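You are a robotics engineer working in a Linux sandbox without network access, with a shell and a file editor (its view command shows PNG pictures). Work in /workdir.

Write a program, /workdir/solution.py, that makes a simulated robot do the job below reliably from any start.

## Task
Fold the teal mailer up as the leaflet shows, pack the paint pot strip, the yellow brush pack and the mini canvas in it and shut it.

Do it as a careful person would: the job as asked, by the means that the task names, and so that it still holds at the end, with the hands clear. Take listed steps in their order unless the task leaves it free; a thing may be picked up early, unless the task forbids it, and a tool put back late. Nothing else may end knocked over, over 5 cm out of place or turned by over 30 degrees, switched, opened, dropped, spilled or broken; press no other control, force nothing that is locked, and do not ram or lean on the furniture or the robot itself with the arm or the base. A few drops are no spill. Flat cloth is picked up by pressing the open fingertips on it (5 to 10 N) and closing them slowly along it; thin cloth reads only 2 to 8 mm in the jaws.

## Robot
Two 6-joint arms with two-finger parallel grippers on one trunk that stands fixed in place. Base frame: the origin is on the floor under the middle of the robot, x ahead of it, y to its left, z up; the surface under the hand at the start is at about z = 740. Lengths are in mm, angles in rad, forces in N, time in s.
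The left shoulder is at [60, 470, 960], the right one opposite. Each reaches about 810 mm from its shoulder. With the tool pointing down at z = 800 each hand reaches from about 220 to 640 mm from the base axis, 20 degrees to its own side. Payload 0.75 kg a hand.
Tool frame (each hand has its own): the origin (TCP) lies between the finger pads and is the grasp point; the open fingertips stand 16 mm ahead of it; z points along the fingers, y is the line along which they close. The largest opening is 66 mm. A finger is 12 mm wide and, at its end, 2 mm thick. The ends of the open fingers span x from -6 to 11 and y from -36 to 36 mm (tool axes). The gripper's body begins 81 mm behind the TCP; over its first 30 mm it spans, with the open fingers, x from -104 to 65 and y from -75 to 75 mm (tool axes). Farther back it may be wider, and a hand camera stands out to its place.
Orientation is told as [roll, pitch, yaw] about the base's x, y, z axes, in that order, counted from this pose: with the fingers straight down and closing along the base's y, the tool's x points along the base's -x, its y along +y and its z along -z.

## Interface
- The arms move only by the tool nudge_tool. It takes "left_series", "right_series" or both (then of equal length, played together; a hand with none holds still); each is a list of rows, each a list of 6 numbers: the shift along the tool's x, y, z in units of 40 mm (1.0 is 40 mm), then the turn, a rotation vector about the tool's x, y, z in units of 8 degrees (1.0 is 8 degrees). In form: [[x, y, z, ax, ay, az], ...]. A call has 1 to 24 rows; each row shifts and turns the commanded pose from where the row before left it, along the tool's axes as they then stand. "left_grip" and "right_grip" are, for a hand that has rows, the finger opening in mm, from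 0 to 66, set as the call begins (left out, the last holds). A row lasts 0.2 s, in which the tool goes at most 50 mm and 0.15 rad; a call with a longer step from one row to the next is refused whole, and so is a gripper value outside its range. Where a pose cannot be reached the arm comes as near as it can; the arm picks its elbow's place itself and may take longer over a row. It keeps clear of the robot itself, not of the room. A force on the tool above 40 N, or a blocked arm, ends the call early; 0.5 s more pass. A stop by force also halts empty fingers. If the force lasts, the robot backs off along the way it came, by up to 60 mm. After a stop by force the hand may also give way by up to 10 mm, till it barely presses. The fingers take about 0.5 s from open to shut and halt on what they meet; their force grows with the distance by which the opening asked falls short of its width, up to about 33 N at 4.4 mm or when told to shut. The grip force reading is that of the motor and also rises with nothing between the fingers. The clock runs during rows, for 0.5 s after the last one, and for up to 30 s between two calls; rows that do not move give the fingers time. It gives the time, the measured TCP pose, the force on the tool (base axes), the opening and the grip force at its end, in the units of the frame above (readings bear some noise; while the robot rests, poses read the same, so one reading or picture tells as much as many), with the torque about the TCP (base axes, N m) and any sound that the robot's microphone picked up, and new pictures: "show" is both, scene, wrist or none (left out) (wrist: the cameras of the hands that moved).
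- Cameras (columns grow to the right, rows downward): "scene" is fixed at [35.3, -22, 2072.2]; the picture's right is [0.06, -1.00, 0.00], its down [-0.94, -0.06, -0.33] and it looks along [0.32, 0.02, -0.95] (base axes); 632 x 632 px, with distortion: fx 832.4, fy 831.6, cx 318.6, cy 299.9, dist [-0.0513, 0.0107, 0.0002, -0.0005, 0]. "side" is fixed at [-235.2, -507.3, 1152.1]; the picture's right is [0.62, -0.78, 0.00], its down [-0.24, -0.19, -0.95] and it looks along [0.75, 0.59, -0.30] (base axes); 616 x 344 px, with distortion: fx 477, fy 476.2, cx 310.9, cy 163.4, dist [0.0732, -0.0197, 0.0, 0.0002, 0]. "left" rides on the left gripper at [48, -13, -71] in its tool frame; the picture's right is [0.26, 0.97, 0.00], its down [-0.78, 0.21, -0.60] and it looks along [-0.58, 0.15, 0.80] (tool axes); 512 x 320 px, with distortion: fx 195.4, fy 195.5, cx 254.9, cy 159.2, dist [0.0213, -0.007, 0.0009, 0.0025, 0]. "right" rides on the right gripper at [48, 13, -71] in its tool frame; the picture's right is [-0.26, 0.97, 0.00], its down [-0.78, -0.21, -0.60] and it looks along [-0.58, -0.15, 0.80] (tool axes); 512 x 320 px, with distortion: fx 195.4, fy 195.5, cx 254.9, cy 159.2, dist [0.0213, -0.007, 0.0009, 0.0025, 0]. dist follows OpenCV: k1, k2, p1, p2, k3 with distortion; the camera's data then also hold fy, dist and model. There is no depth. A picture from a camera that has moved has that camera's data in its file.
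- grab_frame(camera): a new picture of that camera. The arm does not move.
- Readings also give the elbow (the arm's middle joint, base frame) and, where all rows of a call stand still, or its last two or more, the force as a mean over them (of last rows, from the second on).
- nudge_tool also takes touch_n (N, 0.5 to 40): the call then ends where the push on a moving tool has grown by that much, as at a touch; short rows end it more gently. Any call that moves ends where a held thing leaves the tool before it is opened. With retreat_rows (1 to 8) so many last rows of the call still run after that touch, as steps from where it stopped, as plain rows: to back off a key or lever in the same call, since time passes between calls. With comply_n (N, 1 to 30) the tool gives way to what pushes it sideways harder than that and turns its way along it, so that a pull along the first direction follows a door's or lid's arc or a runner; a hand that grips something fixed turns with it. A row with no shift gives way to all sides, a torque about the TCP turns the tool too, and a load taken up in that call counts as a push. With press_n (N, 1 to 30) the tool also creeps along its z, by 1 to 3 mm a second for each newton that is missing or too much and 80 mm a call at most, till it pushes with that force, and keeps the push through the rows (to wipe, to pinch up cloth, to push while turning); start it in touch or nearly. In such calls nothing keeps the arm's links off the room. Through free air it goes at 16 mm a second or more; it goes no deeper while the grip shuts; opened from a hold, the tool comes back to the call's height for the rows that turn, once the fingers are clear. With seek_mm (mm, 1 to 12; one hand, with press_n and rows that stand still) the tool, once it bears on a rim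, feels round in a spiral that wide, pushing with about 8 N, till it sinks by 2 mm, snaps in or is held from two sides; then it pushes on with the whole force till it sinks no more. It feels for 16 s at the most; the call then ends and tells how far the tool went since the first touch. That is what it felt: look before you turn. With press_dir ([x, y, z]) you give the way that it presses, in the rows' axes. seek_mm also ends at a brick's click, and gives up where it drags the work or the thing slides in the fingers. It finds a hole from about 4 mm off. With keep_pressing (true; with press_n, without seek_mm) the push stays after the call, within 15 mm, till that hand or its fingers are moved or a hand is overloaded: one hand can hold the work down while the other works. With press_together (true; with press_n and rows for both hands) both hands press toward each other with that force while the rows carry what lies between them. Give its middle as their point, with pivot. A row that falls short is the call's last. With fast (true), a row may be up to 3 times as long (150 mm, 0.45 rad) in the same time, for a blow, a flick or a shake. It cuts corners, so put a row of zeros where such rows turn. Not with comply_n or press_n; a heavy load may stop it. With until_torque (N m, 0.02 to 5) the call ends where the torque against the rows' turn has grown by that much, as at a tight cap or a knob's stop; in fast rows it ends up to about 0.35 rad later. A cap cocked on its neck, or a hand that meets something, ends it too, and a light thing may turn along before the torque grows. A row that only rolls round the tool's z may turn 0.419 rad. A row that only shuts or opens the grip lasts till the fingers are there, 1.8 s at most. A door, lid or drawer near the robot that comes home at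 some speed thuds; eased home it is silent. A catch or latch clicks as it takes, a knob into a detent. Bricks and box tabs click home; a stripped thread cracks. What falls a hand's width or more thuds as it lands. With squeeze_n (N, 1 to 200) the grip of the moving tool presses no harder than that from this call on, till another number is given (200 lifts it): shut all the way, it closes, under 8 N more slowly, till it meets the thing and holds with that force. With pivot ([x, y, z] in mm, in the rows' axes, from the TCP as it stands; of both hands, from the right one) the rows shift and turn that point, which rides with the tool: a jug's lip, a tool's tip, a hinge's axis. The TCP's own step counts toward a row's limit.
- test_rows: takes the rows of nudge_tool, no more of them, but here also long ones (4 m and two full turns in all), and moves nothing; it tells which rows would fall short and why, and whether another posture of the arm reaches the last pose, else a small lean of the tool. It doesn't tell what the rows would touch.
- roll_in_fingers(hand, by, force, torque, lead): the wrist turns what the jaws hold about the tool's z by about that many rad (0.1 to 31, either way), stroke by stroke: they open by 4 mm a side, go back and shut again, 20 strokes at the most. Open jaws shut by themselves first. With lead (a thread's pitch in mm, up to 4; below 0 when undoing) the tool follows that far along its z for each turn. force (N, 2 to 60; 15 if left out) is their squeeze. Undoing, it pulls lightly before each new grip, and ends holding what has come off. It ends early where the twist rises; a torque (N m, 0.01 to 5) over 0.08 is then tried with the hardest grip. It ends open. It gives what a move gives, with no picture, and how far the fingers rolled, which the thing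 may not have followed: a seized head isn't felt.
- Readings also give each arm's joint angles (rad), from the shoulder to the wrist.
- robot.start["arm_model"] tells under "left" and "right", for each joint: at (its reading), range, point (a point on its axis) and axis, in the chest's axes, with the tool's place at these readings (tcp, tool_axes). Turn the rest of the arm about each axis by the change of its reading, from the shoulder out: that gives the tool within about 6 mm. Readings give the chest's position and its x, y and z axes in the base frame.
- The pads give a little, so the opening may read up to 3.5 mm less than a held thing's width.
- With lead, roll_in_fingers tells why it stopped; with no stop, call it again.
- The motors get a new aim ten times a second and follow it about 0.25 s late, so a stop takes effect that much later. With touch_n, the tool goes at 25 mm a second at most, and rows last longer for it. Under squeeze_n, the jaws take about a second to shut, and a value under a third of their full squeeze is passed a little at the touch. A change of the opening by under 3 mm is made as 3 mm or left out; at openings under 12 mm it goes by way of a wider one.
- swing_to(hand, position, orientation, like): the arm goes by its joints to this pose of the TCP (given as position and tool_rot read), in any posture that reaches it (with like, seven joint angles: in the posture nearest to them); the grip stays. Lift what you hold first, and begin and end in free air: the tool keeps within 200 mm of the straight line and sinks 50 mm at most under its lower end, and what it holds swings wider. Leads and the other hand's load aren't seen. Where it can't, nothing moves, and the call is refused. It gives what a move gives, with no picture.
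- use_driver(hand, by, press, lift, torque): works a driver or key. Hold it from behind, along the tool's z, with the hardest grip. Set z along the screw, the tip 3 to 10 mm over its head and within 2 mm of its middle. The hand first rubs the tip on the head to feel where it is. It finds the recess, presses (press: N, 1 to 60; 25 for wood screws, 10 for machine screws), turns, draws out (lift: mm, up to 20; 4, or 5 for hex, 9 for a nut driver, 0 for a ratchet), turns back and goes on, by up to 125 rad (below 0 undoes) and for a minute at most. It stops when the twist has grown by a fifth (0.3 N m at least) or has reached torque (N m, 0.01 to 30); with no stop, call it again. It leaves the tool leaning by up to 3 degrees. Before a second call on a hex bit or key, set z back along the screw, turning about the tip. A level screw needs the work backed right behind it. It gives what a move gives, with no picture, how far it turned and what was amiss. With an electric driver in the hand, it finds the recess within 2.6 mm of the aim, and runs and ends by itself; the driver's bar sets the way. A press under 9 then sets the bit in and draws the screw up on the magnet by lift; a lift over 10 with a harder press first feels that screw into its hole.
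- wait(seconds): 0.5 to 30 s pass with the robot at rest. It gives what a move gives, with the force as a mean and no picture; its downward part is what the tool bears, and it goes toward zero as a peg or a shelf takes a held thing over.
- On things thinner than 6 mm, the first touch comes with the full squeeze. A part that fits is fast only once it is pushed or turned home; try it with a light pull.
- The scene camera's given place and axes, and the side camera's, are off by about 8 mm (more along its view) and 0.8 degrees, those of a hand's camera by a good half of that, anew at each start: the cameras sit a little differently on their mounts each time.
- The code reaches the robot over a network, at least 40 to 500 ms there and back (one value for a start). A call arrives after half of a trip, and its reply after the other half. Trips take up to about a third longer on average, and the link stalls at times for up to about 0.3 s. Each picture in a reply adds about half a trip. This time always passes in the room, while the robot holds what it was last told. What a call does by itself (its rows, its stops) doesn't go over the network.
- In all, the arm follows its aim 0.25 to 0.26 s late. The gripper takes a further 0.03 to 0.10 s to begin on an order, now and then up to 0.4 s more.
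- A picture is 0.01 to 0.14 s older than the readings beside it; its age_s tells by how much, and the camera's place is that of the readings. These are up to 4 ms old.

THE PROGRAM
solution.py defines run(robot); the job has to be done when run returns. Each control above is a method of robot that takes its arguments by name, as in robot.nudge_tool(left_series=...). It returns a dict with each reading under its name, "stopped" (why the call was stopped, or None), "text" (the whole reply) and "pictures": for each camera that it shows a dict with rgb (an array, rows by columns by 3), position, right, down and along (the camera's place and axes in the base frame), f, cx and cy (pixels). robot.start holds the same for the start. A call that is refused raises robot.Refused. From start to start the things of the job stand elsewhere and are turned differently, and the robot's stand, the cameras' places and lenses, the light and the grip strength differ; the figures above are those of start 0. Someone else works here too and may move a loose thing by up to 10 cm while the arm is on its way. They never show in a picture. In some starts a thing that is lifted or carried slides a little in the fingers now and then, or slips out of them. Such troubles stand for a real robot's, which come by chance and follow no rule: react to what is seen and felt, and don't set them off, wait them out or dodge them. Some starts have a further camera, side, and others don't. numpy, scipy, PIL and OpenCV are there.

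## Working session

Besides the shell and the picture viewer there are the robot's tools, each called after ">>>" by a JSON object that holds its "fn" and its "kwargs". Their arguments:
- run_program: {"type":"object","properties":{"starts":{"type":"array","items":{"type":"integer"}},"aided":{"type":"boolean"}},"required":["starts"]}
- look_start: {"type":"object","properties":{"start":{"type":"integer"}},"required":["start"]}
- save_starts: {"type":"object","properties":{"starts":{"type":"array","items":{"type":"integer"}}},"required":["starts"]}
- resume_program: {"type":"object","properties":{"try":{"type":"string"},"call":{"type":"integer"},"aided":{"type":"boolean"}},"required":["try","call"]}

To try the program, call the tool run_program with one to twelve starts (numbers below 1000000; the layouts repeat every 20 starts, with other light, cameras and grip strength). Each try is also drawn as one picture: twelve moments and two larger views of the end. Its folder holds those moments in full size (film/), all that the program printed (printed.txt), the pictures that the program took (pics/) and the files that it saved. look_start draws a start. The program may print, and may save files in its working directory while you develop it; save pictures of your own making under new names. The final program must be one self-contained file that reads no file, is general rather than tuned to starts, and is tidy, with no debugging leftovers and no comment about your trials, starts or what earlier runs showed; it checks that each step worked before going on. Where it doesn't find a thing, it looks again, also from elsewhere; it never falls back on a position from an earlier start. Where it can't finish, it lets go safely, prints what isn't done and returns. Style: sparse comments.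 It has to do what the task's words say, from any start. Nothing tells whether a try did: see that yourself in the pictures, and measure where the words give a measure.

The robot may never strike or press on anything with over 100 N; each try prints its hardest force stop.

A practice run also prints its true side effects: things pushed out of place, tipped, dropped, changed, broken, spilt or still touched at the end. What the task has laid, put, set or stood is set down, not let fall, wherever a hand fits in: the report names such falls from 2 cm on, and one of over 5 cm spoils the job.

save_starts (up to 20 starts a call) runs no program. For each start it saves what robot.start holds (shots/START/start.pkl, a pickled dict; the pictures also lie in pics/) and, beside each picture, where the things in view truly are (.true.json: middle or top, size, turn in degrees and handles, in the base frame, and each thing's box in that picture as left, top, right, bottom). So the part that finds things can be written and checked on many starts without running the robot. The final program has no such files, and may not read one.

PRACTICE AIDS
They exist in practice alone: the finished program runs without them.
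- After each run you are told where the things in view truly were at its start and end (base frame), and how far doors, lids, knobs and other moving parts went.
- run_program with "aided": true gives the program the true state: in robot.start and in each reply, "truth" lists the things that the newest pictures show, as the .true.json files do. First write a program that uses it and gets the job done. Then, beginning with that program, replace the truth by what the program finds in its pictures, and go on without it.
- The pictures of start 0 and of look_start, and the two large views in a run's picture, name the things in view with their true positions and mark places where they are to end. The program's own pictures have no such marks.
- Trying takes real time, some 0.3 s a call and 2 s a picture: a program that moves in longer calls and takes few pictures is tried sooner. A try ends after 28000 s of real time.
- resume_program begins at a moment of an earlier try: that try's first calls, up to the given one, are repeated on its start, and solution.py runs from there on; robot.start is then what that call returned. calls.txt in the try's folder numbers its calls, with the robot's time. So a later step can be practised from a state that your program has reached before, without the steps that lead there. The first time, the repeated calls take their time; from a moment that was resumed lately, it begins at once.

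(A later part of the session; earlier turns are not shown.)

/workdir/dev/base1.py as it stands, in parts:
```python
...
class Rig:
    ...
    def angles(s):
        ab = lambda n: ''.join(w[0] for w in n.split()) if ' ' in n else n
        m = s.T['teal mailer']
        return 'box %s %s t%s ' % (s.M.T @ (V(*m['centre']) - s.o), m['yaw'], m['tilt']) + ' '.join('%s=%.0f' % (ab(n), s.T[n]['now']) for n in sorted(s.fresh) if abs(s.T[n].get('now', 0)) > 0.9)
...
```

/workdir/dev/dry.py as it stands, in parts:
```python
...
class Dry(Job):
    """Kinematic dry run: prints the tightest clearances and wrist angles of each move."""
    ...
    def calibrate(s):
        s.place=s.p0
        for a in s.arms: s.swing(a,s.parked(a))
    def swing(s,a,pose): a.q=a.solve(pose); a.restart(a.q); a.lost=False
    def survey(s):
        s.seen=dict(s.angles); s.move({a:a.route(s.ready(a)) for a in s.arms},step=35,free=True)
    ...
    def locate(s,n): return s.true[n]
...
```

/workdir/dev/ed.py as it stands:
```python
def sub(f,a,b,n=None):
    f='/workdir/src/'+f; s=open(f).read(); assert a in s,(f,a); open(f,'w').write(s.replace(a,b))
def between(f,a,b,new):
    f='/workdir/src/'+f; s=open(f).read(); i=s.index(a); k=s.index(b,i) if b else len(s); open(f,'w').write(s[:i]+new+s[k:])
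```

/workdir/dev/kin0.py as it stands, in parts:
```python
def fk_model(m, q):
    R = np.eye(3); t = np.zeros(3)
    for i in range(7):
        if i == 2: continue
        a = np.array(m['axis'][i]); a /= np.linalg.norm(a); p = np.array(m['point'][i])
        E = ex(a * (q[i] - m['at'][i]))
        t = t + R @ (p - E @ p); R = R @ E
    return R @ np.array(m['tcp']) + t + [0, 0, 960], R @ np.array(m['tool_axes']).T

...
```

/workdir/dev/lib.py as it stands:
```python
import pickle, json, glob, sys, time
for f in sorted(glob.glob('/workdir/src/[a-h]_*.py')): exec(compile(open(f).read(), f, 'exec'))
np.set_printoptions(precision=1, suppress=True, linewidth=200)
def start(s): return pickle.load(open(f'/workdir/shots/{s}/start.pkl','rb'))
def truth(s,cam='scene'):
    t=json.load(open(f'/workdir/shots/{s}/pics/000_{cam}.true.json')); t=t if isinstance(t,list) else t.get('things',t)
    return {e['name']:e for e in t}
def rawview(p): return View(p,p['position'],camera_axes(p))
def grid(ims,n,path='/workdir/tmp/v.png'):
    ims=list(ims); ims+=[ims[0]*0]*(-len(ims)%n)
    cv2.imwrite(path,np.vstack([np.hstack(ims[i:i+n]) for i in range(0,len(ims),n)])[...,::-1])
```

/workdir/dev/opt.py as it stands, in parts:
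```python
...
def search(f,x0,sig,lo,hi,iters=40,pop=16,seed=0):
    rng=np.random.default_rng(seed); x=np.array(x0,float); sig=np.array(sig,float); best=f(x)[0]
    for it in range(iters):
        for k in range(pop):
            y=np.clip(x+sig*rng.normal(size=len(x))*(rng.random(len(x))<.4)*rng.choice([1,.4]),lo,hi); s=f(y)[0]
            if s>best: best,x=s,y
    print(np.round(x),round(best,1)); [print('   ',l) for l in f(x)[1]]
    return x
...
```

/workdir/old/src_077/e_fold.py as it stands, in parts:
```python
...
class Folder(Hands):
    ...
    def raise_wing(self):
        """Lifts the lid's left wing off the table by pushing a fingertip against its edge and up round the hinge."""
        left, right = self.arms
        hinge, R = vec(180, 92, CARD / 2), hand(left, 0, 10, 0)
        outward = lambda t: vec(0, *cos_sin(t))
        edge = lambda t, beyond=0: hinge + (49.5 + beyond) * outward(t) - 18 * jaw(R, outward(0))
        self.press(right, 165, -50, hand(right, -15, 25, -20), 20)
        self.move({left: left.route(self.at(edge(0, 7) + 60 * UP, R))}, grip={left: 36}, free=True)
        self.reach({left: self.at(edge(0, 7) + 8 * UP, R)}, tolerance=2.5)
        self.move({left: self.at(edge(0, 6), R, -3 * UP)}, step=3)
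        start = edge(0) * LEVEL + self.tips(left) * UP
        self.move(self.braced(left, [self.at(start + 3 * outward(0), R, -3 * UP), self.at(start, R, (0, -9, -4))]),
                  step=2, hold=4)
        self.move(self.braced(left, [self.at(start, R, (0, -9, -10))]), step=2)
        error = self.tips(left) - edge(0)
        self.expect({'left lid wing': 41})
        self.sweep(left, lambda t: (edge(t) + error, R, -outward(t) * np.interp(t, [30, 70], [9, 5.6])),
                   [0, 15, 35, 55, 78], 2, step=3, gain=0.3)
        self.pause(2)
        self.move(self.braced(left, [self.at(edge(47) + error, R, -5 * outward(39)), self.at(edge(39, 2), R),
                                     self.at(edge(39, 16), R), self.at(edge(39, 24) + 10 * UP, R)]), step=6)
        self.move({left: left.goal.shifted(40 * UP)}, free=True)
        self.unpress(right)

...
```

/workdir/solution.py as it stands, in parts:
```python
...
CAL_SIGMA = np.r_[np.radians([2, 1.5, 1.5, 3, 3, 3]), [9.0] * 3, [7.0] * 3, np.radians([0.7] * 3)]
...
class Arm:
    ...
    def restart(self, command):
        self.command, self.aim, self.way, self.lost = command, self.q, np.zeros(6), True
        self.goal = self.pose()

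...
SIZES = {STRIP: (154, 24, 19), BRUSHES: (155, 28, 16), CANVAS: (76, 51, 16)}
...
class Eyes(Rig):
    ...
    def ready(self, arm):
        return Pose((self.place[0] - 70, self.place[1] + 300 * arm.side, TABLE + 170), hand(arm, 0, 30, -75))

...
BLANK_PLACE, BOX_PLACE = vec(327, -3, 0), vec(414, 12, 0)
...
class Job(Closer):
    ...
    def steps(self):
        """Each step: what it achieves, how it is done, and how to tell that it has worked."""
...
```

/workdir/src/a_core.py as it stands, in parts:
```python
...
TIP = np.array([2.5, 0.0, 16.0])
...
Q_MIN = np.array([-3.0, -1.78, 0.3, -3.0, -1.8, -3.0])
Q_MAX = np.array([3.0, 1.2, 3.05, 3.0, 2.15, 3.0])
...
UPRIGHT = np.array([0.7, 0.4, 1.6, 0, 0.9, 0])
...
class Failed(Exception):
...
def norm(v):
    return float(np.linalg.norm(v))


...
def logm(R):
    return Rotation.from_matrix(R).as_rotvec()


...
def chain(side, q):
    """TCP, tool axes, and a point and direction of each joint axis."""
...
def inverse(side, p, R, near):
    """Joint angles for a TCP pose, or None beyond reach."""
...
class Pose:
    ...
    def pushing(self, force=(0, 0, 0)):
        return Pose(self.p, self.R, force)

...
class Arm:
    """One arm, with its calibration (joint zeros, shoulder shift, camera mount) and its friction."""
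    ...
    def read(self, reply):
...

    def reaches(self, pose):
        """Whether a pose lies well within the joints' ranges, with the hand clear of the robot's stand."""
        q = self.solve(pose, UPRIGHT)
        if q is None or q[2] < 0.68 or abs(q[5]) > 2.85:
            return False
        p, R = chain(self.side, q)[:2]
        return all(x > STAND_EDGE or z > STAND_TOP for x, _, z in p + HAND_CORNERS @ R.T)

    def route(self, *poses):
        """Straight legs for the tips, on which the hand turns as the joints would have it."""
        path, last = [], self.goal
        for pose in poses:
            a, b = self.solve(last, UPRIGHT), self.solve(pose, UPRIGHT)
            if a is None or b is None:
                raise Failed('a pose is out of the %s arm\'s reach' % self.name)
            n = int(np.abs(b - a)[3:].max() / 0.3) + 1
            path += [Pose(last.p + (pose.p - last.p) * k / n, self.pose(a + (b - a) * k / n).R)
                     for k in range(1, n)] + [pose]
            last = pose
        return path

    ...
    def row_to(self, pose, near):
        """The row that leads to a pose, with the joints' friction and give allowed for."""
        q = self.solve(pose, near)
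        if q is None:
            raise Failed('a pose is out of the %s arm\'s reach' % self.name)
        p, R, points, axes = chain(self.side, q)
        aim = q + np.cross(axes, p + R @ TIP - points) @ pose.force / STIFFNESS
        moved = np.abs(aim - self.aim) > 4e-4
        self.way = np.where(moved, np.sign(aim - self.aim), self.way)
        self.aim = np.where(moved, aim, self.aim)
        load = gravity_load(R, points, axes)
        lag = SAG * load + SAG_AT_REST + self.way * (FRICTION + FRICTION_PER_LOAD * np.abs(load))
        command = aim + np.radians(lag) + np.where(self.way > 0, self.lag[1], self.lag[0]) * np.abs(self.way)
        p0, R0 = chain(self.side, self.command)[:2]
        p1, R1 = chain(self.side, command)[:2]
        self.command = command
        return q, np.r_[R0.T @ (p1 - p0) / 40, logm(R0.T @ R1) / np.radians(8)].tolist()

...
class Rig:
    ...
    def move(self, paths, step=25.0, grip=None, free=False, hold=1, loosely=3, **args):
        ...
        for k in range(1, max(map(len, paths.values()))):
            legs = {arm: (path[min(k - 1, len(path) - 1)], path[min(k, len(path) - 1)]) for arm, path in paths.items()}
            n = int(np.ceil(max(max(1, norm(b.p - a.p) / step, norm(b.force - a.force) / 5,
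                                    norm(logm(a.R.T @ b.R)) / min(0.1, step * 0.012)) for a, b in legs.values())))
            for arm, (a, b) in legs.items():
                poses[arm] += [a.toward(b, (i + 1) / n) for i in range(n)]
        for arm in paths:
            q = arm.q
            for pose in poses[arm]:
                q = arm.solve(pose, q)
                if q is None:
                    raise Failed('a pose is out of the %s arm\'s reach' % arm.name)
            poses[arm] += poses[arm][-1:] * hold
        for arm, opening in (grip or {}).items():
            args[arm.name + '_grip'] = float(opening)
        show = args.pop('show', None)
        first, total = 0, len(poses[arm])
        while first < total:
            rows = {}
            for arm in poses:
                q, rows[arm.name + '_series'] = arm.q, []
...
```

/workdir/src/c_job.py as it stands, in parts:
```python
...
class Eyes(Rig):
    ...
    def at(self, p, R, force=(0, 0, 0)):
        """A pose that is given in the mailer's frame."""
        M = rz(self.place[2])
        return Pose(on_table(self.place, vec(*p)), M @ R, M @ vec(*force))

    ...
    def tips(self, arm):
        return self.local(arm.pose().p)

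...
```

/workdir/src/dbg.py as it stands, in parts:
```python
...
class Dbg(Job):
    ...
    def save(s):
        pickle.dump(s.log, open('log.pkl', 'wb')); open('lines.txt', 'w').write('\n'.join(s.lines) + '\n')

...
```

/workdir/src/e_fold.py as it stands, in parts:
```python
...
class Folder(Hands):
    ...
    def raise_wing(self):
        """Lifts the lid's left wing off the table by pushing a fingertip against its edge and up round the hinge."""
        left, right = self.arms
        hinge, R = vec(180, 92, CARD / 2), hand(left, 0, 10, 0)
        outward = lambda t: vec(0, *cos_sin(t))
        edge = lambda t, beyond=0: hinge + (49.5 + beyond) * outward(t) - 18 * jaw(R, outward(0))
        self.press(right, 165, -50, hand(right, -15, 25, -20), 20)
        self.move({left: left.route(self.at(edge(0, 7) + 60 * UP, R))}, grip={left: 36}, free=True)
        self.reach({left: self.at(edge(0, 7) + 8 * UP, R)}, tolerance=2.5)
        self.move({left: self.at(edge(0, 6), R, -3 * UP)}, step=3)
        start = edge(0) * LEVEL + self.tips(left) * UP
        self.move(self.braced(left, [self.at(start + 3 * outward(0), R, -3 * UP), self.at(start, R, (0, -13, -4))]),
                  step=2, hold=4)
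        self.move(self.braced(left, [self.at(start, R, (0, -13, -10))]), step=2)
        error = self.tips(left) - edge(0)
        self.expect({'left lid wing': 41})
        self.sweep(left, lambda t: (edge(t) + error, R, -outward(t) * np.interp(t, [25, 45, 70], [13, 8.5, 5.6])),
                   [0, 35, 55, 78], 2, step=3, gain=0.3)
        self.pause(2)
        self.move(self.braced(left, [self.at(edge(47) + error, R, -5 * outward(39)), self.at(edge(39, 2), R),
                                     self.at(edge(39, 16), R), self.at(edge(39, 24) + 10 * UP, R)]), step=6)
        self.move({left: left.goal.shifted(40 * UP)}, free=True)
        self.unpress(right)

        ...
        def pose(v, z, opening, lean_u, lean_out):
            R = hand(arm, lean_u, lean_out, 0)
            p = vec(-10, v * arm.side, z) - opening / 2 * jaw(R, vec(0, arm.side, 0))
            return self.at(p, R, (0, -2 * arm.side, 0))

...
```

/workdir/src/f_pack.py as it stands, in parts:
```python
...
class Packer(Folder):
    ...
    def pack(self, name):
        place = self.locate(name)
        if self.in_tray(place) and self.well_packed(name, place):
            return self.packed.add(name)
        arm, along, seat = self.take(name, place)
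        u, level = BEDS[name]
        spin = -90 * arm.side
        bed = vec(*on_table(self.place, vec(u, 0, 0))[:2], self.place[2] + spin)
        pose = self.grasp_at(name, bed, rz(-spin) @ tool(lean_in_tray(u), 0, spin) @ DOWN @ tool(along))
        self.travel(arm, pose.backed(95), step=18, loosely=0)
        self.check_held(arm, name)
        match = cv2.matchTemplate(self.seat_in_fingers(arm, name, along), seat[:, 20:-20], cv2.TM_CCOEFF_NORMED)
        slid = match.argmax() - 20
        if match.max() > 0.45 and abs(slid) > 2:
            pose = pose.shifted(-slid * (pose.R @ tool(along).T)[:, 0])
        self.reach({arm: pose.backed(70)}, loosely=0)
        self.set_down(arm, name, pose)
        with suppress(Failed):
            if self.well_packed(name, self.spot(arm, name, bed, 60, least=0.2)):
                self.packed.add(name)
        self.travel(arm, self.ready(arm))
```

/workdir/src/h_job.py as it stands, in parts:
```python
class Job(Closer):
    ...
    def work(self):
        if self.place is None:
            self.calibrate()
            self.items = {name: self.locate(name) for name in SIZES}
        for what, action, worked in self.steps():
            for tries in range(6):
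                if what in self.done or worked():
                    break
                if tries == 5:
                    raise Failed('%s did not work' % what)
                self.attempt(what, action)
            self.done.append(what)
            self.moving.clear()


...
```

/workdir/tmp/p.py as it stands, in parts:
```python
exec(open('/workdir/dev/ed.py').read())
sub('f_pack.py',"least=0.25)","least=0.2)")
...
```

>>> {"fn": "resume_program", "kwargs": {"try": "078_start29", "call": 104, "aided": true}}

```text
start 29: the program ran to its end; ended at 223 s after 24 calls; force stops 0; side effects: none; picture: runs/082_start29/film.png
truly, at the start (base frame, mm): teal mailer middle [301.0, -62.0, 741.0], turned -56.0 degrees; paint pot strip middle [527.0, 270.0, 749.0], turned -125.0 degrees; teal mailer inside top [304.0, -60.0, 743.0], turned -56.0 degrees; yellow brush pack middle [523.0, -328.0, 748.0], turned -6.0 degrees; mini canvas middle [279.0, -337.0, 748.0], turned -174.0 degrees; teal mailer left back ear middle [304.0, 94.0, 741.0], turned to 0.0 degrees (shut 90.0, open 0.0); teal mailer back wall middle [376.0, -11.0, 741.0], turned to -0.0 degrees (shut 90.0, open 0.0); teal mailer left lid wing middle [388.0, 134.0, 741.0], turned to 0.0 degrees (shut 90.0, open 0.0); teal mailer lid middle [451.0, 38.0, 741.0], turned to -0.0 degrees (shut 90.0, open 0.0); teal mailer left outer wall middle [227.0, 48.0, 741.0], turned to 0.0 degrees (shut 90.0, open 0.0); teal mailer left wall top middle [208.0, 76.0, 741.0], turned to 0.0 degrees (shut 90.0, open 0.0); teal mailer left inner wall middle [190.0, 103.0, 741.0], turned to 0.0 degrees (shut 90.0, open 0.0); teal mailer tuck flap middle [522.0, 86.0, 741.0], turned to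 -0.0 degrees (shut 90.0, open 0.0); teal mailer right front ear middle [297.0, -218.0, 741.0], turned to -0.0 degrees (shut 90.0, open 0.0); teal mailer right back ear middle [446.0, -118.0, 741.0], turned to 0.0 degrees (shut 90.0, open 0.0); teal mailer right lid wing middle [515.0, -56.0, 741.0], turned to 0.0 degrees (shut 90.0, open 0.0)
truly, at the end (base frame, mm): teal mailer middle [321.0, -6.0, 742.0], turned -89.0 degrees; paint pot strip middle [454.0, 451.0, 749.0], turned 1.0 degrees; teal mailer inside top [325.0, -6.0, 743.0], turned -89.0 degrees; yellow brush pack middle [500.0, -450.0, 748.0], turned -180.0 degrees; mini canvas middle [324.0, -451.0, 748.0], turned 180.0 degrees; teal mailer left inner wall middle [316.0, 192.0, 742.0], turned to 0.1 degrees (shut 90.0, open 0.0); teal mailer right inner wall middle [327.0, -204.0, 742.0], turned to 0.1 degrees (shut 90.0, open 0.0); teal mailer left wall top middle [317.0, 160.0, 742.0], turned to -0.1 degrees (shut 90.0, open 0.0); teal mailer right wall top middle [326.0, -172.0, 742.0], turned to -0.0 degrees (shut 90.0, open 0.0); teal mailer right front ear middle [235.0, -136.0, 742.0], turned to 0.0 degrees (shut 90.0, open 0.0); teal mailer left front ear middle [228.0, 119.0, 742.0], turned to 0.0 degrees (shut 90.0, open 0.0); teal mailer left outer wall middle [318.0, 127.0, 742.0], turned to 0.0 degrees (shut 90.0, open 0.0); teal mailer right outer wall middle [325.0, -139.0, 742.0], turned to 0.0 degrees (shut 90.0, open 0.0); teal mailer left back ear middle [408.0, 123.0, 742.0], turned to 0.1 degrees (shut 90.0, open 0.0); teal mailer right back ear middle [414.0, -131.0, 742.0], turned to 0.1 degrees (shut 90.0, open 0.0); teal mailer front wall middle [231.0, -8.0, 742.0], turned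 to 0.0 degrees (shut 90.0, open 0.0)
truly, parts that move: teal mailer left back ear turns from 90 (shut) to 0 (open) degrees: 0 at the start, 0 to 0.1 on the way, 0.1 at the end; teal mailer back wall turns from 90 (shut) to 0 (open) degrees: -0 at the start, -0.1 to -0 on the way, -0.1 at the end; teal mailer left lid wing turns from 90 (shut) to 0 (open) degrees: 0 at the start, 0 to 82.7 on the way, 40.7 at the end; teal mailer lid turns from 90 (shut) to 0 (open) degrees: -0 at the start, -0 to 0.1 on the way, 0 at the end; teal mailer left outer wall turns from 90 (shut) to 0 (open) degrees: 0 at the start, 0 to 0 on the way, 0 at the end; teal mailer left wall top turns from 90 (shut) to 0 (open) degrees: 0 at the start, -0.1 to 0 on the way, -0.1 at the end; teal mailer left inner wall turns from 90 (shut) to 0 (open) degrees: 0 at the start, 0 to 0.1 on the way, 0.1 at the end; teal mailer tuck flap turns from 90 (shut) to 0 (open) degrees: -0 at the start, -0 to 0.1 on the way, 0.1 at the end
128 HALT stop
```

>>> {"fn": "resume_program", "kwargs": {"try": "077_start14", "call": 90, "aided": true}}

```text
start 14: the program ran to its end; ended at 219 s after 25 calls; force stops 0; side effects: none; picture: runs/083_start14/film.png
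truly, at the start (base frame, mm): teal mailer middle [339.0, 36.0, 741.0], turned -63.0 degrees; paint pot strip middle [659.0, 412.0, 749.0], turned -35.0 degrees; teal mailer inside top [342.0, 37.0, 743.0], turned -63.0 degrees; yellow brush pack middle [571.0, -391.0, 748.0], turned 98.0 degrees; mini canvas middle [368.0, -245.0, 748.0], turned -81.0 degrees; teal mailer right inner wall middle [429.0, -141.0, 741.0], turned to 0.0 degrees (shut 90.0, open 0.0); teal mailer right front ear middle [317.0, -118.0, 741.0], turned to -0.0 degrees (shut 90.0, open 0.0); teal mailer right wall top middle [414.0, -112.0, 741.0], turned to 0.0 degrees (shut 90.0, open 0.0); teal mailer right outer wall middle [399.0, -83.0, 741.0], turned to 0.0 degrees (shut 90.0, open 0.0); teal mailer left outer wall middle [278.0, 154.0, 741.0], turned to 0.0 degrees (shut 90.0, open 0.0); teal mailer left back ear middle [361.0, 190.0, 741.0], turned to 0.0 degrees (shut 90.0, open 0.0); teal mailer left wall top middle [264.0, 183.0, 741.0], turned to 0.0 degrees (shut 90.0, open 0.0); teal mailer back wall middle [420.0, 77.0, 741.0], turned to -0.0 degrees (shut 90.0, open 0.0); teal mailer left inner wall middle [249.0, 212.0, 741.0], turned to 0.0 degrees (shut 90.0, open 0.0); teal mailer left front ear middle [201.0, 108.0, 741.0], turned to -0.0 degrees (shut 90.0, open 0.0); teal mailer right back ear middle [476.0, -37.0, 741.0], turned to 0.0 degrees (shut 90.0, open 0.0)
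truly, at the end (base frame, mm): teal mailer middle [328.0, -3.0, 742.0], turned -87.0 degrees; paint pot strip middle [659.0, 412.0, 749.0], turned -35.0 degrees; teal mailer inside top [332.0, -2.0, 743.0], turned -87.0 degrees; yellow brush pack middle [496.0, -446.0, 748.0], turned 0.0 degrees; mini canvas middle [320.0, -448.0, 748.0], turned -179.0 degrees; teal mailer left inner wall middle [319.0, 195.0, 742.0], turned to 0.1 degrees (shut 90.0, open 0.0); teal mailer right inner wall middle [338.0, -201.0, 742.0], turned to 0.1 degrees (shut 90.0, open 0.0); teal mailer left wall top middle [320.0, 163.0, 742.0], turned to -0.1 degrees (shut 90.0, open 0.0); teal mailer right wall top middle [336.0, -168.0, 742.0], turned to -0.1 degrees (shut 90.0, open 0.0); teal mailer right front ear middle [245.0, -134.0, 742.0], turned to 0.0 degrees (shut 90.0, open 0.0); teal mailer left front ear middle [232.0, 120.0, 742.0], turned to 0.1 degrees (shut 90.0, open 0.0); teal mailer left outer wall middle [322.0, 130.0, 742.0], turned to 0.0 degrees (shut 90.0, open 0.0); teal mailer right outer wall middle [335.0, -135.0, 742.0], turned to 0.0 degrees (shut 90.0, open 0.0); teal mailer left back ear middle [412.0, 129.0, 742.0], turned to 0.0 degrees (shut 90.0, open 0.0); teal mailer right back ear middle [424.0, -125.0, 742.0], turned to 0.1 degrees (shut 90.0, open 0.0); teal mailer front wall middle [238.0, -7.0, 742.0], turned to 0.1 degrees (shut 90.0, open 0.0)
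truly, parts that move: teal mailer right inner wall turns from 90 (shut) to 0 (open) degrees: 0 at the start, 0 to 0.2 on the way, 0.1 at the end; teal mailer right front ear turns from 90 (shut) to 0 (open) degrees: -0 at the start, -0 to -0 on the way, 0 at the end; teal mailer right wall top turns from 90 (shut) to 0 (open) degrees: 0 at the start, -0.2 to 0 on the way, -0.1 at the end; teal mailer right outer wall turns from 90 (shut) to 0 (open) degrees: 0 at the start, 0 to 0 on the way, 0 at the end; teal mailer left outer wall turns from 90 (shut) to 0 (open) degrees: 0 at the start, 0 to 0 on the way, 0 at the end; teal mailer left back ear turns from 90 (shut) to 0 (open) degrees: 0 at the start, 0 to 0 on the way, 0 at the end; teal mailer left wall top turns from 90 (shut) to 0 (open) degrees: 0 at the start, -0.1 to 0 on the way, -0.1 at the end; teal mailer back wall turns from 90 (shut) to 0 (open) degrees: -0 at the start, -0.1 to -0 on the way, -0.1 at the end
115 HALT stop
```

>>> {"fn": "resume_program", "kwargs": {"try": "078_start23", "call": 76, "aided": true}}

```text
start 23: the program ran to its end; ended at 184 s after 22 calls; force stops 0; side effects: none; picture: runs/084_start23/film.png
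truly, at the start (base frame, mm): teal mailer middle [266.0, 21.0, 741.0], turned -76.0 degrees; paint pot strip middle [469.0, 351.0, 749.0], turned -97.0 degrees; teal mailer inside top [270.0, 22.0, 743.0], turned -76.0 degrees; yellow brush pack middle [486.0, -291.0, 748.0], turned 137.0 degrees; mini canvas middle [326.0, -336.0, 748.0], turned -29.0 degrees; teal mailer right inner wall middle [313.0, -172.0, 741.0], turned to 0.0 degrees (shut 90.0, open 0.0); teal mailer left outer wall middle [234.0, 150.0, 741.0], turned to 0.0 degrees (shut 90.0, open 0.0); teal mailer right wall top middle [305.0, -140.0, 741.0], turned to 0.0 degrees (shut 90.0, open 0.0); teal mailer left wall top middle [226.0, 182.0, 741.0], turned to 0.0 degrees (shut 90.0, open 0.0); teal mailer left back ear middle [323.0, 166.0, 741.0], turned to 0.0 degrees (shut 90.0, open 0.0); teal mailer right outer wall middle [297.0, -108.0, 741.0], turned to 0.0 degrees (shut 90.0, open 0.0); teal mailer back wall middle [354.0, 42.0, 741.0], turned to -0.0 degrees (shut 90.0, open 0.0); teal mailer left inner wall middle [219.0, 213.0, 741.0], turned to 0.0 degrees (shut 90.0, open 0.0); teal mailer left front ear middle [148.0, 123.0, 741.0], turned to -0.0 degrees (shut 90.0, open 0.0); teal mailer right back ear middle [383.0, -81.0, 741.0], turned to 0.0 degrees (shut 90.0, open 0.0); teal mailer front wall middle [178.0, -1.0, 741.0], turned to 0.0 degrees (shut 90.0, open 0.0)
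truly, at the end (base frame, mm): teal mailer middle [329.0, -1.0, 742.0], turned -92.0 degrees; paint pot strip middle [449.0, 454.0, 749.0], turned 1.0 degrees; teal mailer inside top [333.0, -1.0, 743.0], turned -92.0 degrees; yellow brush pack middle [486.0, -291.0, 748.0], turned 137.0 degrees; mini canvas middle [321.0, -448.0, 748.0], turned -179.0 degrees; teal mailer right inner wall middle [322.0, -199.0, 742.0], turned to 0.1 degrees (shut 90.0, open 0.0); teal mailer left inner wall middle [336.0, 198.0, 742.0], turned to 0.1 degrees (shut 90.0, open 0.0); teal mailer right wall top middle [323.0, -166.0, 742.0], turned to -0.1 degrees (shut 90.0, open 0.0); teal mailer left wall top middle [335.0, 165.0, 742.0], turned to -0.1 degrees (shut 90.0, open 0.0); teal mailer left front ear middle [244.0, 130.0, 742.0], turned to 0.0 degrees (shut 90.0, open 0.0); teal mailer right front ear middle [235.0, -125.0, 742.0], turned to 0.0 degrees (shut 90.0, open 0.0); teal mailer right outer wall middle [324.0, -133.0, 742.0], turned to 0.0 degrees (shut 90.0, open 0.0); teal mailer left outer wall middle [333.0, 132.0, 742.0], turned to 0.0 degrees (shut 90.0, open 0.0); teal mailer right back ear middle [414.0, -131.0, 742.0], turned to 0.1 degrees (shut 90.0, open 0.0); teal mailer left back ear middle [423.0, 124.0, 742.0], turned to 0.1 degrees (shut 90.0, open 0.0); teal mailer front wall middle [238.0, 3.0, 741.0], turned to 0.0 degrees (shut 90.0, open 0.0)
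truly, parts that move: teal mailer right inner wall turns from 90 (shut) to 0 (open) degrees: 0 at the start, 0 to 0.2 on the way, 0.1 at the end; teal mailer left outer wall turns from 90 (shut) to 0 (open) degrees: 0 at the start, 0 to 0 on the way, 0 at the end; teal mailer right wall top turns from 90 (shut) to 0 (open) degrees: 0 at the start, -0.1 to 0 on the way, -0.1 at the end; teal mailer left wall top turns from 90 (shut) to 0 (open) degrees: 0 at the start, -0.2 to 0 on the way, -0.1 at the end; teal mailer left back ear turns from 90 (shut) to 0 (open) degrees: 0 at the start, 0 to 0.1 on the way, 0.1 at the end; teal mailer right outer wall turns from 90 (shut) to 0 (open) degrees: 0 at the start, 0 to 0 on the way, 0 at the end; teal mailer back wall turns from 90 (shut) to 0 (open) degrees: -0 at the start, -0.1 to -0 on the way, -0 at the end; teal mailer left inner wall turns from 90 (shut) to 0 (open) degrees: 0 at the start, 0 to 0.3 on the way, 0.1 at the end
98 HALT stop
```

```bash
cd /workdir; ls runs | tail -7; for r in 082_start29 083_start14 084_start23; do grep -E "raising wing" runs/$r/lines.txt | grep -v ">" ; grep -E "(raise_wing|sweep) L" runs/$r/lines.txt | cut -c1-170 | sed 's/| R.*| box/box/' | head -8 | tail -6; done
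```

```text
078_start20
078_start23
078_start27
078_start29
082_start29
083_start14
084_start23
128 raising wing [320  -6   1] err[ 0  1 -1] llw=41/35
  112 attempt/raise_wing L [181 131  12] e[ 1  1 -1] F[-4  4  1] w35.9 | box [0 1 0] t0 z1 
  113 attempt/raise_wing L [180 132   5] e[0 2 0] F[-5  5  6] w36.3 | box [0 1 0] t0 z1 
  114 attempt/raise_wing L [180 124   5] e[0 0 0] F[-7 14  5] w37.4 box [0 1 0] t0 z1 
  115 attempt/raise_wing L [180 124   5] e[0 1 0] F[-3 11 14] w37.0 box [0 1 0] t0 z1 
  116 raise_wing/sweep L [180 120  26] e[ 0  5 -7] F[ 2  3 -4] w36.6 box [0 1 0] t0 z1 llw=25
  117 raise_wing/sweep L [180 104  46] e[0 1 1] F[-7 11  6] w36.6 box [0 1 0] t0 z1 llw=54
115 raising wing [333  -6   2] err[0 0 0] 
  99 attempt/raise_wing L [182 132  12] e[2 1 0] F[0 0 0] w35.8 | box [0 1 0] t0 z1 
  100 attempt/raise_wing L [178 131   4] e[-2  2  0] F[-8  5  7] w35.8 | box [0 1 0] t0 z1 
  101 attempt/raise_wing L [180 124   4] e[0 0 0] F[-5 13  6] w37.1 box [0 1 0] t0 z1 
  102 attempt/raise_wing L [180 124   4] e[0 0 0] F[-3 11 13] w36.5 box [0 1 0] t0 z1 
  103 raise_wing/sweep L [165  97  30] e[-15 -18  -3] F[ 0 -1 -2] w35.8 box [0 0 0] t0 z1 llw=2
  104 raise_wing/sweep L [171  98  37] e[-9 -4 -7] F[-5  4  1] w35.8 box [0 0 0] t0 z1 llw=2
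98 raising wing [331  -3  -2] err[1 0 0] 
  83 attempt/raise_wing L [180 131   4] e[0 1 0] F[-10   7   8] w36.4 | box [2 1 0] t0 z1 
  84 attempt/raise_wing L [180 123   5] e[ 0 -1  0] F[-7 13  6] w38.4 box [2 1 0] t0 z1 
  85 attempt/raise_wing L [180 123   5] e[0 0 0] F[ 4  7 15] w37.7 box [2 1 0] t0 z1 
  86 raise_wing/sweep L [162  93  29] e[-18 -21  -4] F[-4  3  0] w36.0 box [3 1 0] t0 z1 llw=4
  87 raise_wing/sweep L [170  96  37] e[-10  -6  -9] F[-7  5  1] w36.0 box [3 1 0] t0 z1 llw=4
  88 raise_wing/sweep L [174  85  42] e[ -6   1 -11] F[-9  7  1] w36.0 box [3 1 0] t0 z1 llw=4
```

```bash
cd /workdir; cp old/src_077/e_fold.py /tmp/e_old.py; cat > tmp/e.py <<'E'
exec(open('/workdir/dev/ed.py').read())
sub('e_fold.py', "self.at(start, R, (0, -13, -4))", "self.at(start, R, (0, -9, -4))")
sub('e_fold.py', "self.at(start, R, (0, -13, -10))", "self.at(start, R, (0, -9, -10))")
sub('e_fold.py', "np.interp(t, [25, 45, 70], [13, 8.5, 5.6])),\n                   [0, 35, 55, 78]", "np.interp(t, [30, 70], [9, 5.6])),\n                   [0, 15, 35, 55, 78]")
E
python3 tmp/e.py; for r in runs/070_* runs/077_start1* runs/078_*; do echo -n "${r:5} "; python3 - $r <<'E'
import sys,re
L=open(sys.argv[1]+'/lines.txt').read().split('\n'); o='';k=0
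for l in L:
    if '> raising' in l: k=0; o+=' || '
    if 'attempt/raise_wing L' in l and '| R' in l and k==0: last=l
    if 'raise_wing/sweep' in l and k<2:
        if k==0: o+='z%s '%re.search(r'L \[.*? +(\d+)\]',last).group(1)
        k+=1; m=re.search(r'llw=(\d+)',l); o+='(%s w%s) '%(re.search(r'L \[ *\S+ +(\S+ +\S+)\]',l).group(1),m.group(1) if m else 0)
print(re.sub(' +',' ',o))
E
done
```

```text
070_start0  || z5 (124 16 w12) (120 28 w26) 
070_start1  || z5 (122 15 w11) (116 30 w30) 
070_start16  || z7 (122 18 w12) (116 33 w30) 
070_start4  || z4 (124 14 w12) (120 27 w27) 
070_start6  || z3 (123 13 w10) (117 30 w32) 
070_start8  || z4 (123 14 w11) (93 32 w0) || z4 (123 15 w13) (117 30 w31) 
077_start10  || z5 (122 14 w10) (117 29 w28) 
077_start11  || z4 (121 16 w14) (93 31 w2) || z4 (119 17 w17) (116 26 w28) 
077_start12  || z6 (124 16 w11) (120 30 w28) 
077_start13  || z5 (124 15 w12) (119 30 w29) 
077_start14  || z4 (122 15 w13) (97 31 w0) || z4 (122 14 w12) (95 30 w4) || z4 (121 15 w18) (116 28 w33) 
078_start15  || z6 (124 15 w11) (97 34 w6) || z6 (119 18 w20) (113 30 w37) 
078_start17  || z4 (124 14 w11) (97 32 w5) || z4 (121 17 w19) (114 31 w38) 
078_start18  || z4 (123 14 w11) (117 29 w28) || z5 (118 17 w23) (112 28 w39) 
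078_start20  || z5 (123 15 w11) (118 30 w29) 
078_start23  || z5 (122 16 w14) (94 33 w6) || z5 (119 20 w24) (114 28 w34) 
078_start27  || z5 (120 13 w10) (115 27 w27) 
078_start29  || z5 (123 15 w11) (119 30 w29) || z5 (119 17 w23) (112 31 w41) 
```

```bash
cd /workdir; cat > dev/dry2.py <<'E'
import sys
src=open('/workdir/dev/dry.py').read().split('for st in eval')[0]
exec(src)
from collections import Counter
from multiprocessing import Pool
def one(seed):
    rng=np.random.default_rng(seed); j=Dry(seed%20,False); fails=[]
    j.call=lambda name,**k:(setattr(j,'n',j.n+1),[setattr(a,'q',j.trace[a][-1][1]) for a in j.arms if j.trace[a]],[j.trace.__setitem__(a,[]) for a in j.arms],[setattr(a,'width',k.get(a.name+'_grip',a.width)) for a in j.arms],{'stopped':None,'text':'','pictures':{}})[-1]
    for a in j.arms: a.cal=rng.normal(size=15)*CAL_SIGMA; a.restart(a.q)
    j.calibrate(); j.items={n:j.locate(n) for n in SIZES}
    for what,action,worked in j.steps():
        if what.startswith('making') and worked(): continue
        if what not in('placing the blank',) and not what.startswith('making'):
            early=what in('raising the wing','the back wall','placing the blank again')
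            j.place=(BLANK_PLACE+rng.uniform(-1,1,3)*(14,14,5 if 'again' not in what else 12)) if early else BOX_PLACE+rng.uniform(-1,1,3)*(eval(sys.argv[2]))+(6,0,0)
        p=j.place.copy()
        try: action(); j.survey()
        except Failed as e:
            tb=[(f.name,f.lineno) for f in traceback.extract_tb(e.__traceback__)][1:-1]; fails.append((what,str(e)[:32],tb[0],np.round(p).astype(int).tolist()))
            for a in j.arms: j.swing(a,j.ready(a))
        worked()
    return fails
R=sum(Pool(2).map(one,range(int(sys.argv[1]))),[])
L=open('/workdir/solution.py').read().split('\n')
for k,n in Counter(r[:3] for r in R).most_common(): print(n,k,[r[3] for r in R if r[:3]==k][:4],'\n     ',L[k[2][1]-1].strip()[:110])
E
dev/mk; time python3 dev/dry2.py 100 "(20,20,7)"
```

```text
multiprocessing.pool.RemoteTraceback: 
"""
Traceback (most recent call last):
  File "/workdir/dev/dry2.py", line 17, in one
    try: action(); j.survey()
         ~~~~~~^^
  File "<string>", line 1232, in fold_ears
  File "<string>", line 330, in reach
  File "<string>", line 293, in move
Failed: a pose is out of the right arm's reach

During handling of the above exception, another exception occurred:

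Traceback (most recent call last):
  File "/workdir/dev/dry2.py", line 20, in one
    for a in j.arms: j.swing(a,j.ready(a))
                     ~~~~~~~^^^^^^^^^^^^^^
  File "<string>", line 21, in swing
  File "<string>", line 163, in restart
  File "<string>", line 167, in pose
TypeError: unsupported operand type(s) for +: 'NoneType' and 'float'
"""

The above exception was the direct cause of the following exception:

Traceback (most recent call last):
  File "/workdir/dev/dry2.py", line 23, in <module>
    R=sum(Pool(2).map(one,range(int(sys.argv[1]))),[])
          ~~~~~~~~~~~^^^^^^^^^^^^^^^^^^^^^^^^^^^^^
TypeError: unsupported operand type(s) for +: 'NoneType' and 'float'

real	0m45.507s
user	1m5.532s
sys	0m0.385s
```

```bash
cd /workdir; sed -i 's/for a in j.arms: j.swing(a,j.ready(a))/for a in j.arms: a.q=UPRIGHT; j.swing(a,j.ready(a))/' dev/dry2.py; time python3 dev/dry2.py 80 "(20,20,7)"
```

```text
15 ('shutting the lid', "a pose is out of the right arm's", ('shut_lid', 1623)) [[438, 10, 4], [433, 32, 5], [419, 31, 3], [420, 14, 1]] 
      self.tuck_in(v)
8 ('packing the yellow brush pack', "a pose is out of the right arm's", ('pack', 1508)) [[420, 30, 6], [424, 18, 2], [431, 14, 2], [421, 31, 2]] 
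      self.set_down(arm, name, pose)
6 ('the right ears', "a pose is out of the right arm's", ('fold_ears', 1232)) [[430, 14, 6], [425, 13, 5], [414, 24, 7], [429, 20, 4]] 
      self.reach({arm: arm.route(start.backed(60).shifted(30 * UP)) + [start]}, grip={arm: 0}, tolerance=3)
5 ('packing the mini canvas', "a pose is out of the right arm's", ('pack', 1508)) [[433, 27, -1], [440, 30, -1], [440, 21, -1], [422, 24, -4]] 
      self.set_down(arm, name, pose)
4 ('the left ears', "a pose is out of the left arm's ", ('fold_ears', 1234)) [[403, 25, 4], [400, 20, 4], [403, 20, 6], [403, -4, 2]] 
      self.sweep(arm, path, [-58, -10, 25, 60, 100, 130, 145, 153], 2, most=5, step=6)
3 ('the back wall', "a pose is out of the left arm's ", ('fold_back_wall', 1147)) [[331, 7, -5], [338, -15, -5], [341, -16, -1]] 
      self.take_wing()
3 ('creasing the front wall', "a pose is out of the left arm's ", ('crease_front_wall', 1176)) [[404, 14, 3], [428, -7, 0], [422, -2, -2]] 
      self.take_wing()
3 ('the right ears', "a pose is out of the right arm's", ('fold_ears', 1234)) [[413, 29, -2], [405, 0, -6], [407, 7, -6]] 
      self.sweep(arm, path, [-58, -10, 25, 60, 100, 130, 145, 153], 2, most=5, step=6)
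2 ('packing the yellow brush pack', "a pose is out of the right arm's", ('pack', 1501)) [[411, 27, -6], [432, 31, -3]] 
      self.travel(arm, pose.backed(95), step=18, loosely=0)
1 ('raising the wing', "a pose is out of the left arm's ", ('raise_wing', 1120)) [[330, -11, -4]] 
      self.sweep(left, lambda t: (edge(t) + error, R, -outward(t) * np.interp(t, [30, 70], [9, 5.6])),
real	2m10.586s
user	3m43.168s
sys	0m0.310s
```

```bash
cd /workdir; cat > tmp/a.py <<'E'
exec(open('/workdir/dev/logs.py').read())
C=[]
for r in glob.glob('/workdir/runs/070_*')+glob.glob('/workdir/runs/077_*')+glob.glob('/workdir/runs/078_*'):
    e=pickle.load(open(r+'/log.pkl','rb'))[30]; C.append([e['left']['cal'],e['right']['cal']])
C=np.array(C); np.save('/workdir/tmp/cals.npy',C)
print((C/CAL_SIGMA).mean(0)); print((C/CAL_SIGMA).std(0))
E
python3 tmp/a.py; python3 - <<'E'
s=open('/workdir/dev/dry2.py').read()
s=s.replace("for a in j.arms: a.cal=rng.normal(size=15)*CAL_SIGMA; a.restart(a.q)","C=np.load('/workdir/tmp/cals.npy')\n    for k,a in enumerate(j.arms): a.cal=C[:,k].mean(0)+1.2*rng.normal(size=15)*C[:,k].std(0); a.restart(a.q)")
s=s.replace("def one(seed):","""why=['']
_solve=Arm.solve
def solve(s,pose,near=None):
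    q=_solve(s,pose,near)
    if q is None:
        near=s.q if near is None else near; q2=inverse(s.side,pose.p-pose.R@TIP-s.cal[6:9],pose.R,near+s.cal[:6])
        why[0]='far' if q2 is None else 'J%s'%(np.nonzero((q2-s.cal[:6]<Q_MIN)|(q2-s.cal[:6]>Q_MAX))[0]+1)
    return q
Arm.solve=solve
def one(seed):""").replace("str(e)[:32],tb[0]","why[0] if 'a pose' in str(e) else str(e),([t for t in tb if t[0] not in('move','reach','route','travel','sweep')])[-1]")
open('/workdir/dev/dry2.py','w').write(s)
E
time python3 dev/dry2.py 80 "(20,20,7)"
```

```text
[[ 0.   0.1 -0.1 -0.1 -0.1  0.2 -0.1 -0.1  0.3  0.1  0.1 -0.1 -0.3 -0.  -0.1]
 [-0.1  0.   0.   0.1 -0.1 -0.3 -0.2  0.2  0.1 -0.2 -0.1  0.1  0.2 -0.1 -0.1]]
[[0.4 0.2 0.2 0.9 0.5 0.5 0.3 0.2 0.2 0.5 0.4 0.7 0.4 0.3 0.1]
 [0.2 0.2 0.2 0.5 0.4 0.7 0.3 0.3 0.2 0.6 0.4 0.6 0.4 0.4 0.2]]
16 ('shutting the lid', 'J[2]', ('tuck_in', 1600)) [[438, 10, 4], [433, 32, 5], [419, 31, 3], [433, 16, 3]] 
      self.reach({right: right.route(clear.backed(140)) + [clear]}, grip={right: 0}, tolerance=4)
6 ('the right ears', 'J[2]', ('fold_ears', 1232)) [[430, 14, 6], [425, 13, 5], [414, 24, 7], [429, 20, 4]] 
      self.reach({arm: arm.route(start.backed(60).shifted(30 * UP)) + [start]}, grip={arm: 0}, tolerance=3)
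3 ('the left ears', 'J[6]', ('fold_ears', 1234)) [[403, 25, 4], [400, 20, 4], [403, 20, 6]] 
      self.sweep(arm, path, [-58, -10, 25, 60, 100, 130, 145, 153], 2, most=5, step=6)
2 ('packing the yellow brush pack', 'J[2]', ('set_down', 1468)) [[421, 31, 2], [433, 24, -6]] 
      self.move({arm: [pose.backed(8), pose.pushing(-3 * UP)]}, step=7, hold=2, loosely=0)
2 ('packing the mini canvas', 'J[2]', ('set_down', 1468)) [[440, 30, -1], [428, 32, -4]] 
      self.move({arm: [pose.backed(8), pose.pushing(-3 * UP)]}, step=7, hold=2, loosely=0)
1 ('packing the yellow brush pack', 'far', ('pack', 1501)) [[432, 31, -3]] 
      self.travel(arm, pose.backed(95), step=18, loosely=0)
real	1m51.740s
user	3m34.412s
sys	0m0.251s
```

```bash
cd /workdir; cat > tmp/a.py <<'E'
exec(open('/workdir/dev/logs.py').read())
m=start(0)['arm_model']['right']; print([j['range'] for j in (m['joints'] if 'joints' in m else m)])
for r in sorted(glob.glob('/workdir/runs/077_start1*')+glob.glob('/workdir/runs/078_*')):
    log=pickle.load(open(r+'/log.pkl','rb')); o=''
    for h in ('left','right'):
        Q=np.array([e[h]['cmd'] for e in log]); i=Q[:,1].argmax(); k=np.abs(Q[:,5]).argmax(); o+=' %s J2 %.2f %s J6 %.2f %s'%(h[0],Q[i,1],log[i]['where'][-1],Q[k,5],log[k]['where'][0])
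    print(r[-11:],o)
E
python3 tmp/a.py
```

```text
Traceback (most recent call last):
  File "/workdir/tmp/a.py", line 2, in <module>
    m=start(0)['arm_model']['right']; print([j['range'] for j in (m['joints'] if 'joints' in m else m)])
                                             ~^^^^^^^^^
TypeError: string indices must be integers, not 'str'
```

```bash
cd /workdir; sed -i "s/^m=start.*/m=start(0)['arm_model']['right']; print({k:[j.get('range') for j in v] if isinstance(v,list) and isinstance(v[0],dict) else (v.get('range') if isinstance(v,dict) else '') for k,v in m.items()})/" tmp/a.py; python3 tmp/a.py
```

```text
{'at': '', 'range': '', 'point': '', 'axis': '', 'slides': '', 'tcp': '', 'tool_axes': ''}
077_start10  l J2 1.00 fold_ears J6 2.84 fold_back_wall r J2 1.15 tuck_in J6 -2.78 fold_ears
077_start11  l J2 1.07 sweep J6 2.89 fold_back_wall r J2 1.07 set_down J6 -2.90 fold_ears
077_start12  l J2 1.02 fold_ears J6 -2.90 fold_ears r J2 1.19 tuck_in J6 -2.79 fold_ears
077_start13  l J2 1.00 set_down J6 -2.86 fold_ears r J2 1.11 tuck_in J6 -2.82 fold_ears
077_start14  l J2 1.06 set_down J6 2.86 fold_back_wall r J2 1.08 set_down J6 -2.84 fold_ears
078_start15  l J2 1.02 fold_ears J6 2.85 fold_back_wall r J2 1.12 set_down J6 -2.83 fold_ears
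078_start17  l J2 1.00 fold_ears J6 -2.85 fold_ears r J2 1.08 set_down J6 -2.83 fold_ears
078_start18  l J2 1.03 fold_ears J6 2.84 take_wing r J2 1.17 take J6 -2.72 fold_ears
078_start20  l J2 1.00 fold_ears J6 -2.86 fold_ears r J2 1.11 take J6 -2.88 fold_ears
078_start23  l J2 1.04 sweep J6 2.87 take_wing r J2 0.99 fold_ears J6 -2.84 fold_ears
078_start27  l J2 1.04 fold_ears J6 2.89 take_wing r J2 1.12 tuck_in J6 -2.75 fold_ears
078_start29  l J2 1.01 fold_ears J6 -2.84 fold_ears r J2 1.10 set_down J6 -2.78 fold_ears
```

```bash
cd /workdir; cat > tmp/a.py <<'E'
exec(open('/workdir/dev/logs.py').read())
for s in (0,5,110): print(start(s)['arm_model']['right']['range'], start(s)['arm_model']['left']['range'])
E
python3 tmp/a.py; grep -n "Q_MIN\|Q_MAX" src/*.py
```

```text
[[-3.05433, 3.05433], [-1.81514, 1.22173], [0.0, 0.0], [0.03491, 3.10669], [-3.05433, 3.05433], [-1.8326, 2.19911], [-3.05433, 3.05433]] [[-3.05433, 3.05433], [-1.81514, 1.22173], [0.0, 0.0], [0.03491, 3.10669], [-3.05433, 3.05433], [-1.8326, 2.19911], [-3.05433, 3.05433]]
[[-3.05433, 3.05433], [-1.81514, 1.22173], [0.0, 0.0], [0.03491, 3.10669], [-3.05433, 3.05433], [-1.8326, 2.19911], [-3.05433, 3.05433]] [[-3.05433, 3.05433], [-1.81514, 1.22173], [0.0, 0.0], [0.03491, 3.10669], [-3.05433, 3.05433], [-1.8326, 2.19911], [-3.05433, 3.05433]]
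[[-3.05433, 3.05433], [-1.81514, 1.22173], [0.0, 0.0], [0.03491, 3.10669], [-3.05433, 3.05433], [-1.8326, 2.19911], [-3.05433, 3.05433]] [[-3.05433, 3.05433], [-1.81514, 1.22173], [0.0, 0.0], [0.03491, 3.10669], [-3.05433, 3.05433], [-1.8326, 2.19911], [-3.05433, 3.05433]]
src/a_core.py:19:Q_MIN = np.array([-3.0, -1.78, 0.3, -3.0, -1.8, -3.0])
src/a_core.py:20:Q_MAX = np.array([3.0, 1.2, 3.05, 3.0, 2.15, 3.0])
src/a_core.py:173:        if q is None or np.any(q - self.cal[:6] < Q_MIN) or np.any(q - self.cal[:6] > Q_MAX):
```

```bash
cd /workdir; cat > tmp/e.py <<'E'
exec(open('/workdir/dev/ed.py').read())
sub('a_core.py', '''    def reaches(self, pose):''', '''    def nearest(self, pose, near):
        """A pose and its joint angles. Just beyond the joints' ranges, the hand turns a little about its tips."""
        q = self.solve(pose, near)
        if q is not None:
            return pose, q

        def error(q):
            got = self.pose(q)
            return np.r_[got.p - pose.p, 30 * logm(pose.R.T @ got.R)]

        low, high = Q_MIN + 0.005, Q_MAX - 0.005
        fit = least_squares(error, np.clip(near, low, high), bounds=(low, high), xtol=1e-5, ftol=1e-4)
        if norm(fit.fun) > 7:
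            raise Failed('a pose is out of the %s arm\\'s reach' % self.name)
        return self.pose(fit.x).pushing(pose.force), fit.x

    def reaches(self, pose):''')
sub('a_core.py', "if q is None or q[2] < 0.68 or abs(q[5]) > 2.85:", "if q is None or q[1] > 1.17 or q[2] < 0.68 or abs(q[5]) > 2.85:")
sub('a_core.py', '''            a, b = self.solve(last, UPRIGHT), self.solve(pose, UPRIGHT)
            if a is None or b is None:
                raise Failed('a pose is out of the %s arm\\'s reach' % self.name)
''', '''            a, b = self.nearest(last, UPRIGHT)[1], self.nearest(pose, UPRIGHT)[1]
''')
sub('a_core.py', '''        q = self.solve(pose, near)
        if q is None:
            raise Failed('a pose is out of the %s arm\\'s reach' % self.name)
        p, R, points, axes = chain(self.side, q)
''', '''        q = self.nearest(pose, near)[1]
        p, R, points, axes = chain(self.side, q)
''')
sub('a_core.py', '''            for pose in poses[arm]:
                q = arm.solve(pose, q)
                if q is None:
                    raise Failed('a pose is out of the %s arm\\'s reach' % arm.name)
''', '''            for k, pose in enumerate(poses[arm]):
                poses[arm][k], q = arm.nearest(pose, q)
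''')
sub('h_job.py', "range(6)", "range(7)"); sub('h_job.py', "tries == 5", "tries == 6")
s=open('/workdir/dev/dry2.py').read()
if 'TILT' not in s:
    s=s.replace("def one(seed):","""TILT=[]
_near=Arm.nearest
def nearest(s,pose,near):
    p,q=_near(s,pose,near)
    if p is not pose: TILT.append((np.degrees(norm(logm(pose.R.T@p.R))),why[0]))
    return p,q
Arm.nearest=nearest
def one(seed):""").replace("        worked()\n","        if TILT: fails.append((what,'tilt %s %d'%(max(TILT)[1],max(TILT)[0]//4*4),('',1),np.round(p).astype(int).tolist())); TILT.clear()\n        worked()\n")
    open('/workdir/dev/dry2.py','w').write(s)
E
python3 tmp/e.py; dev/mk; time python3 dev/dry2.py 80 "(20,20,7)" | grep -v "import itertools"
```

```text
14 ('shutting the lid', 'tilt J[2] 0', ('', 1)) [[438, 10, 4], [419, 31, 3], [433, 16, 3], [426, 29, 2]] 
6 ('the right ears', 'tilt J[2] 0', ('', 1)) [[430, 14, 6], [425, 13, 5], [414, 24, 7], [429, 20, 4]] 
4 ('shutting the lid', 'tilt J[2] 4', ('', 1)) [[433, 32, 5], [429, 31, 6], [439, 22, 4], [440, 16, 5]] 
3 ('the left ears', 'tilt J[6] 0', ('', 1)) [[403, 25, 4], [400, 20, 4], [403, 20, 6]] 
2 ('packing the yellow brush pack', 'tilt J[2] 0', ('', 1)) [[421, 31, 2], [433, 24, -6]] 
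2 ('packing the mini canvas', 'tilt J[2] 0', ('', 1)) [[440, 30, -1], [428, 32, -4]] 
1 ('packing the yellow brush pack', 'tilt far 0', ('', 1)) [[432, 31, -3]] 
real	1m45.990s
user	3m27.868s
sys	0m0.227s
```

```bash
cd /workdir; sed -i 's/if match.max() > 0.45 and abs(slid) > 2:/if match.max() > 0.45 and abs(slid) > 5:/' src/f_pack.py; awk 'length>120{print FILENAME":"FNR": "$0}' src/[a-h]_*.py; grep -n "#" src/[a-h]_*.py; python3 -m pyflakes <(cat src/[a-h]_*.py) 2>&1 | head
```

```text
src/b_2items.py:71:         return {'x edge': rim[0], 'y edge': rim[1], 'coloured': packed * 0.25 * around / around.sum() - core / core.sum()}
src/e_fold.py:113:         on_wall = lambda t, force=0: self.at(on_panel('back wall', {'back wall': t}, 109.5, -20, -0.8)[0], R, -force * UP)
src/e_fold.py:175:                 p, M = on_panel(name, {wall + ' wall': 90, name: max(t, 0)}, end * np.interp(t, [-10, 60, 100], [71, 84, 82]),
src/e_fold.py:210:         self.move({holder: [held.pushing(), Pose(pivot + M @ (held.p - pivot) + 3.25 * UP, M @ held.R)]}, step=4, hold=2)
src/g_lid.py:96:             self.move({left: self.at(p + shift, R, force), right: behind((72, v + 14, 42), force=(-0.45 * force[0], 0, 0))},
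python3.13: No module named pyflakes
```

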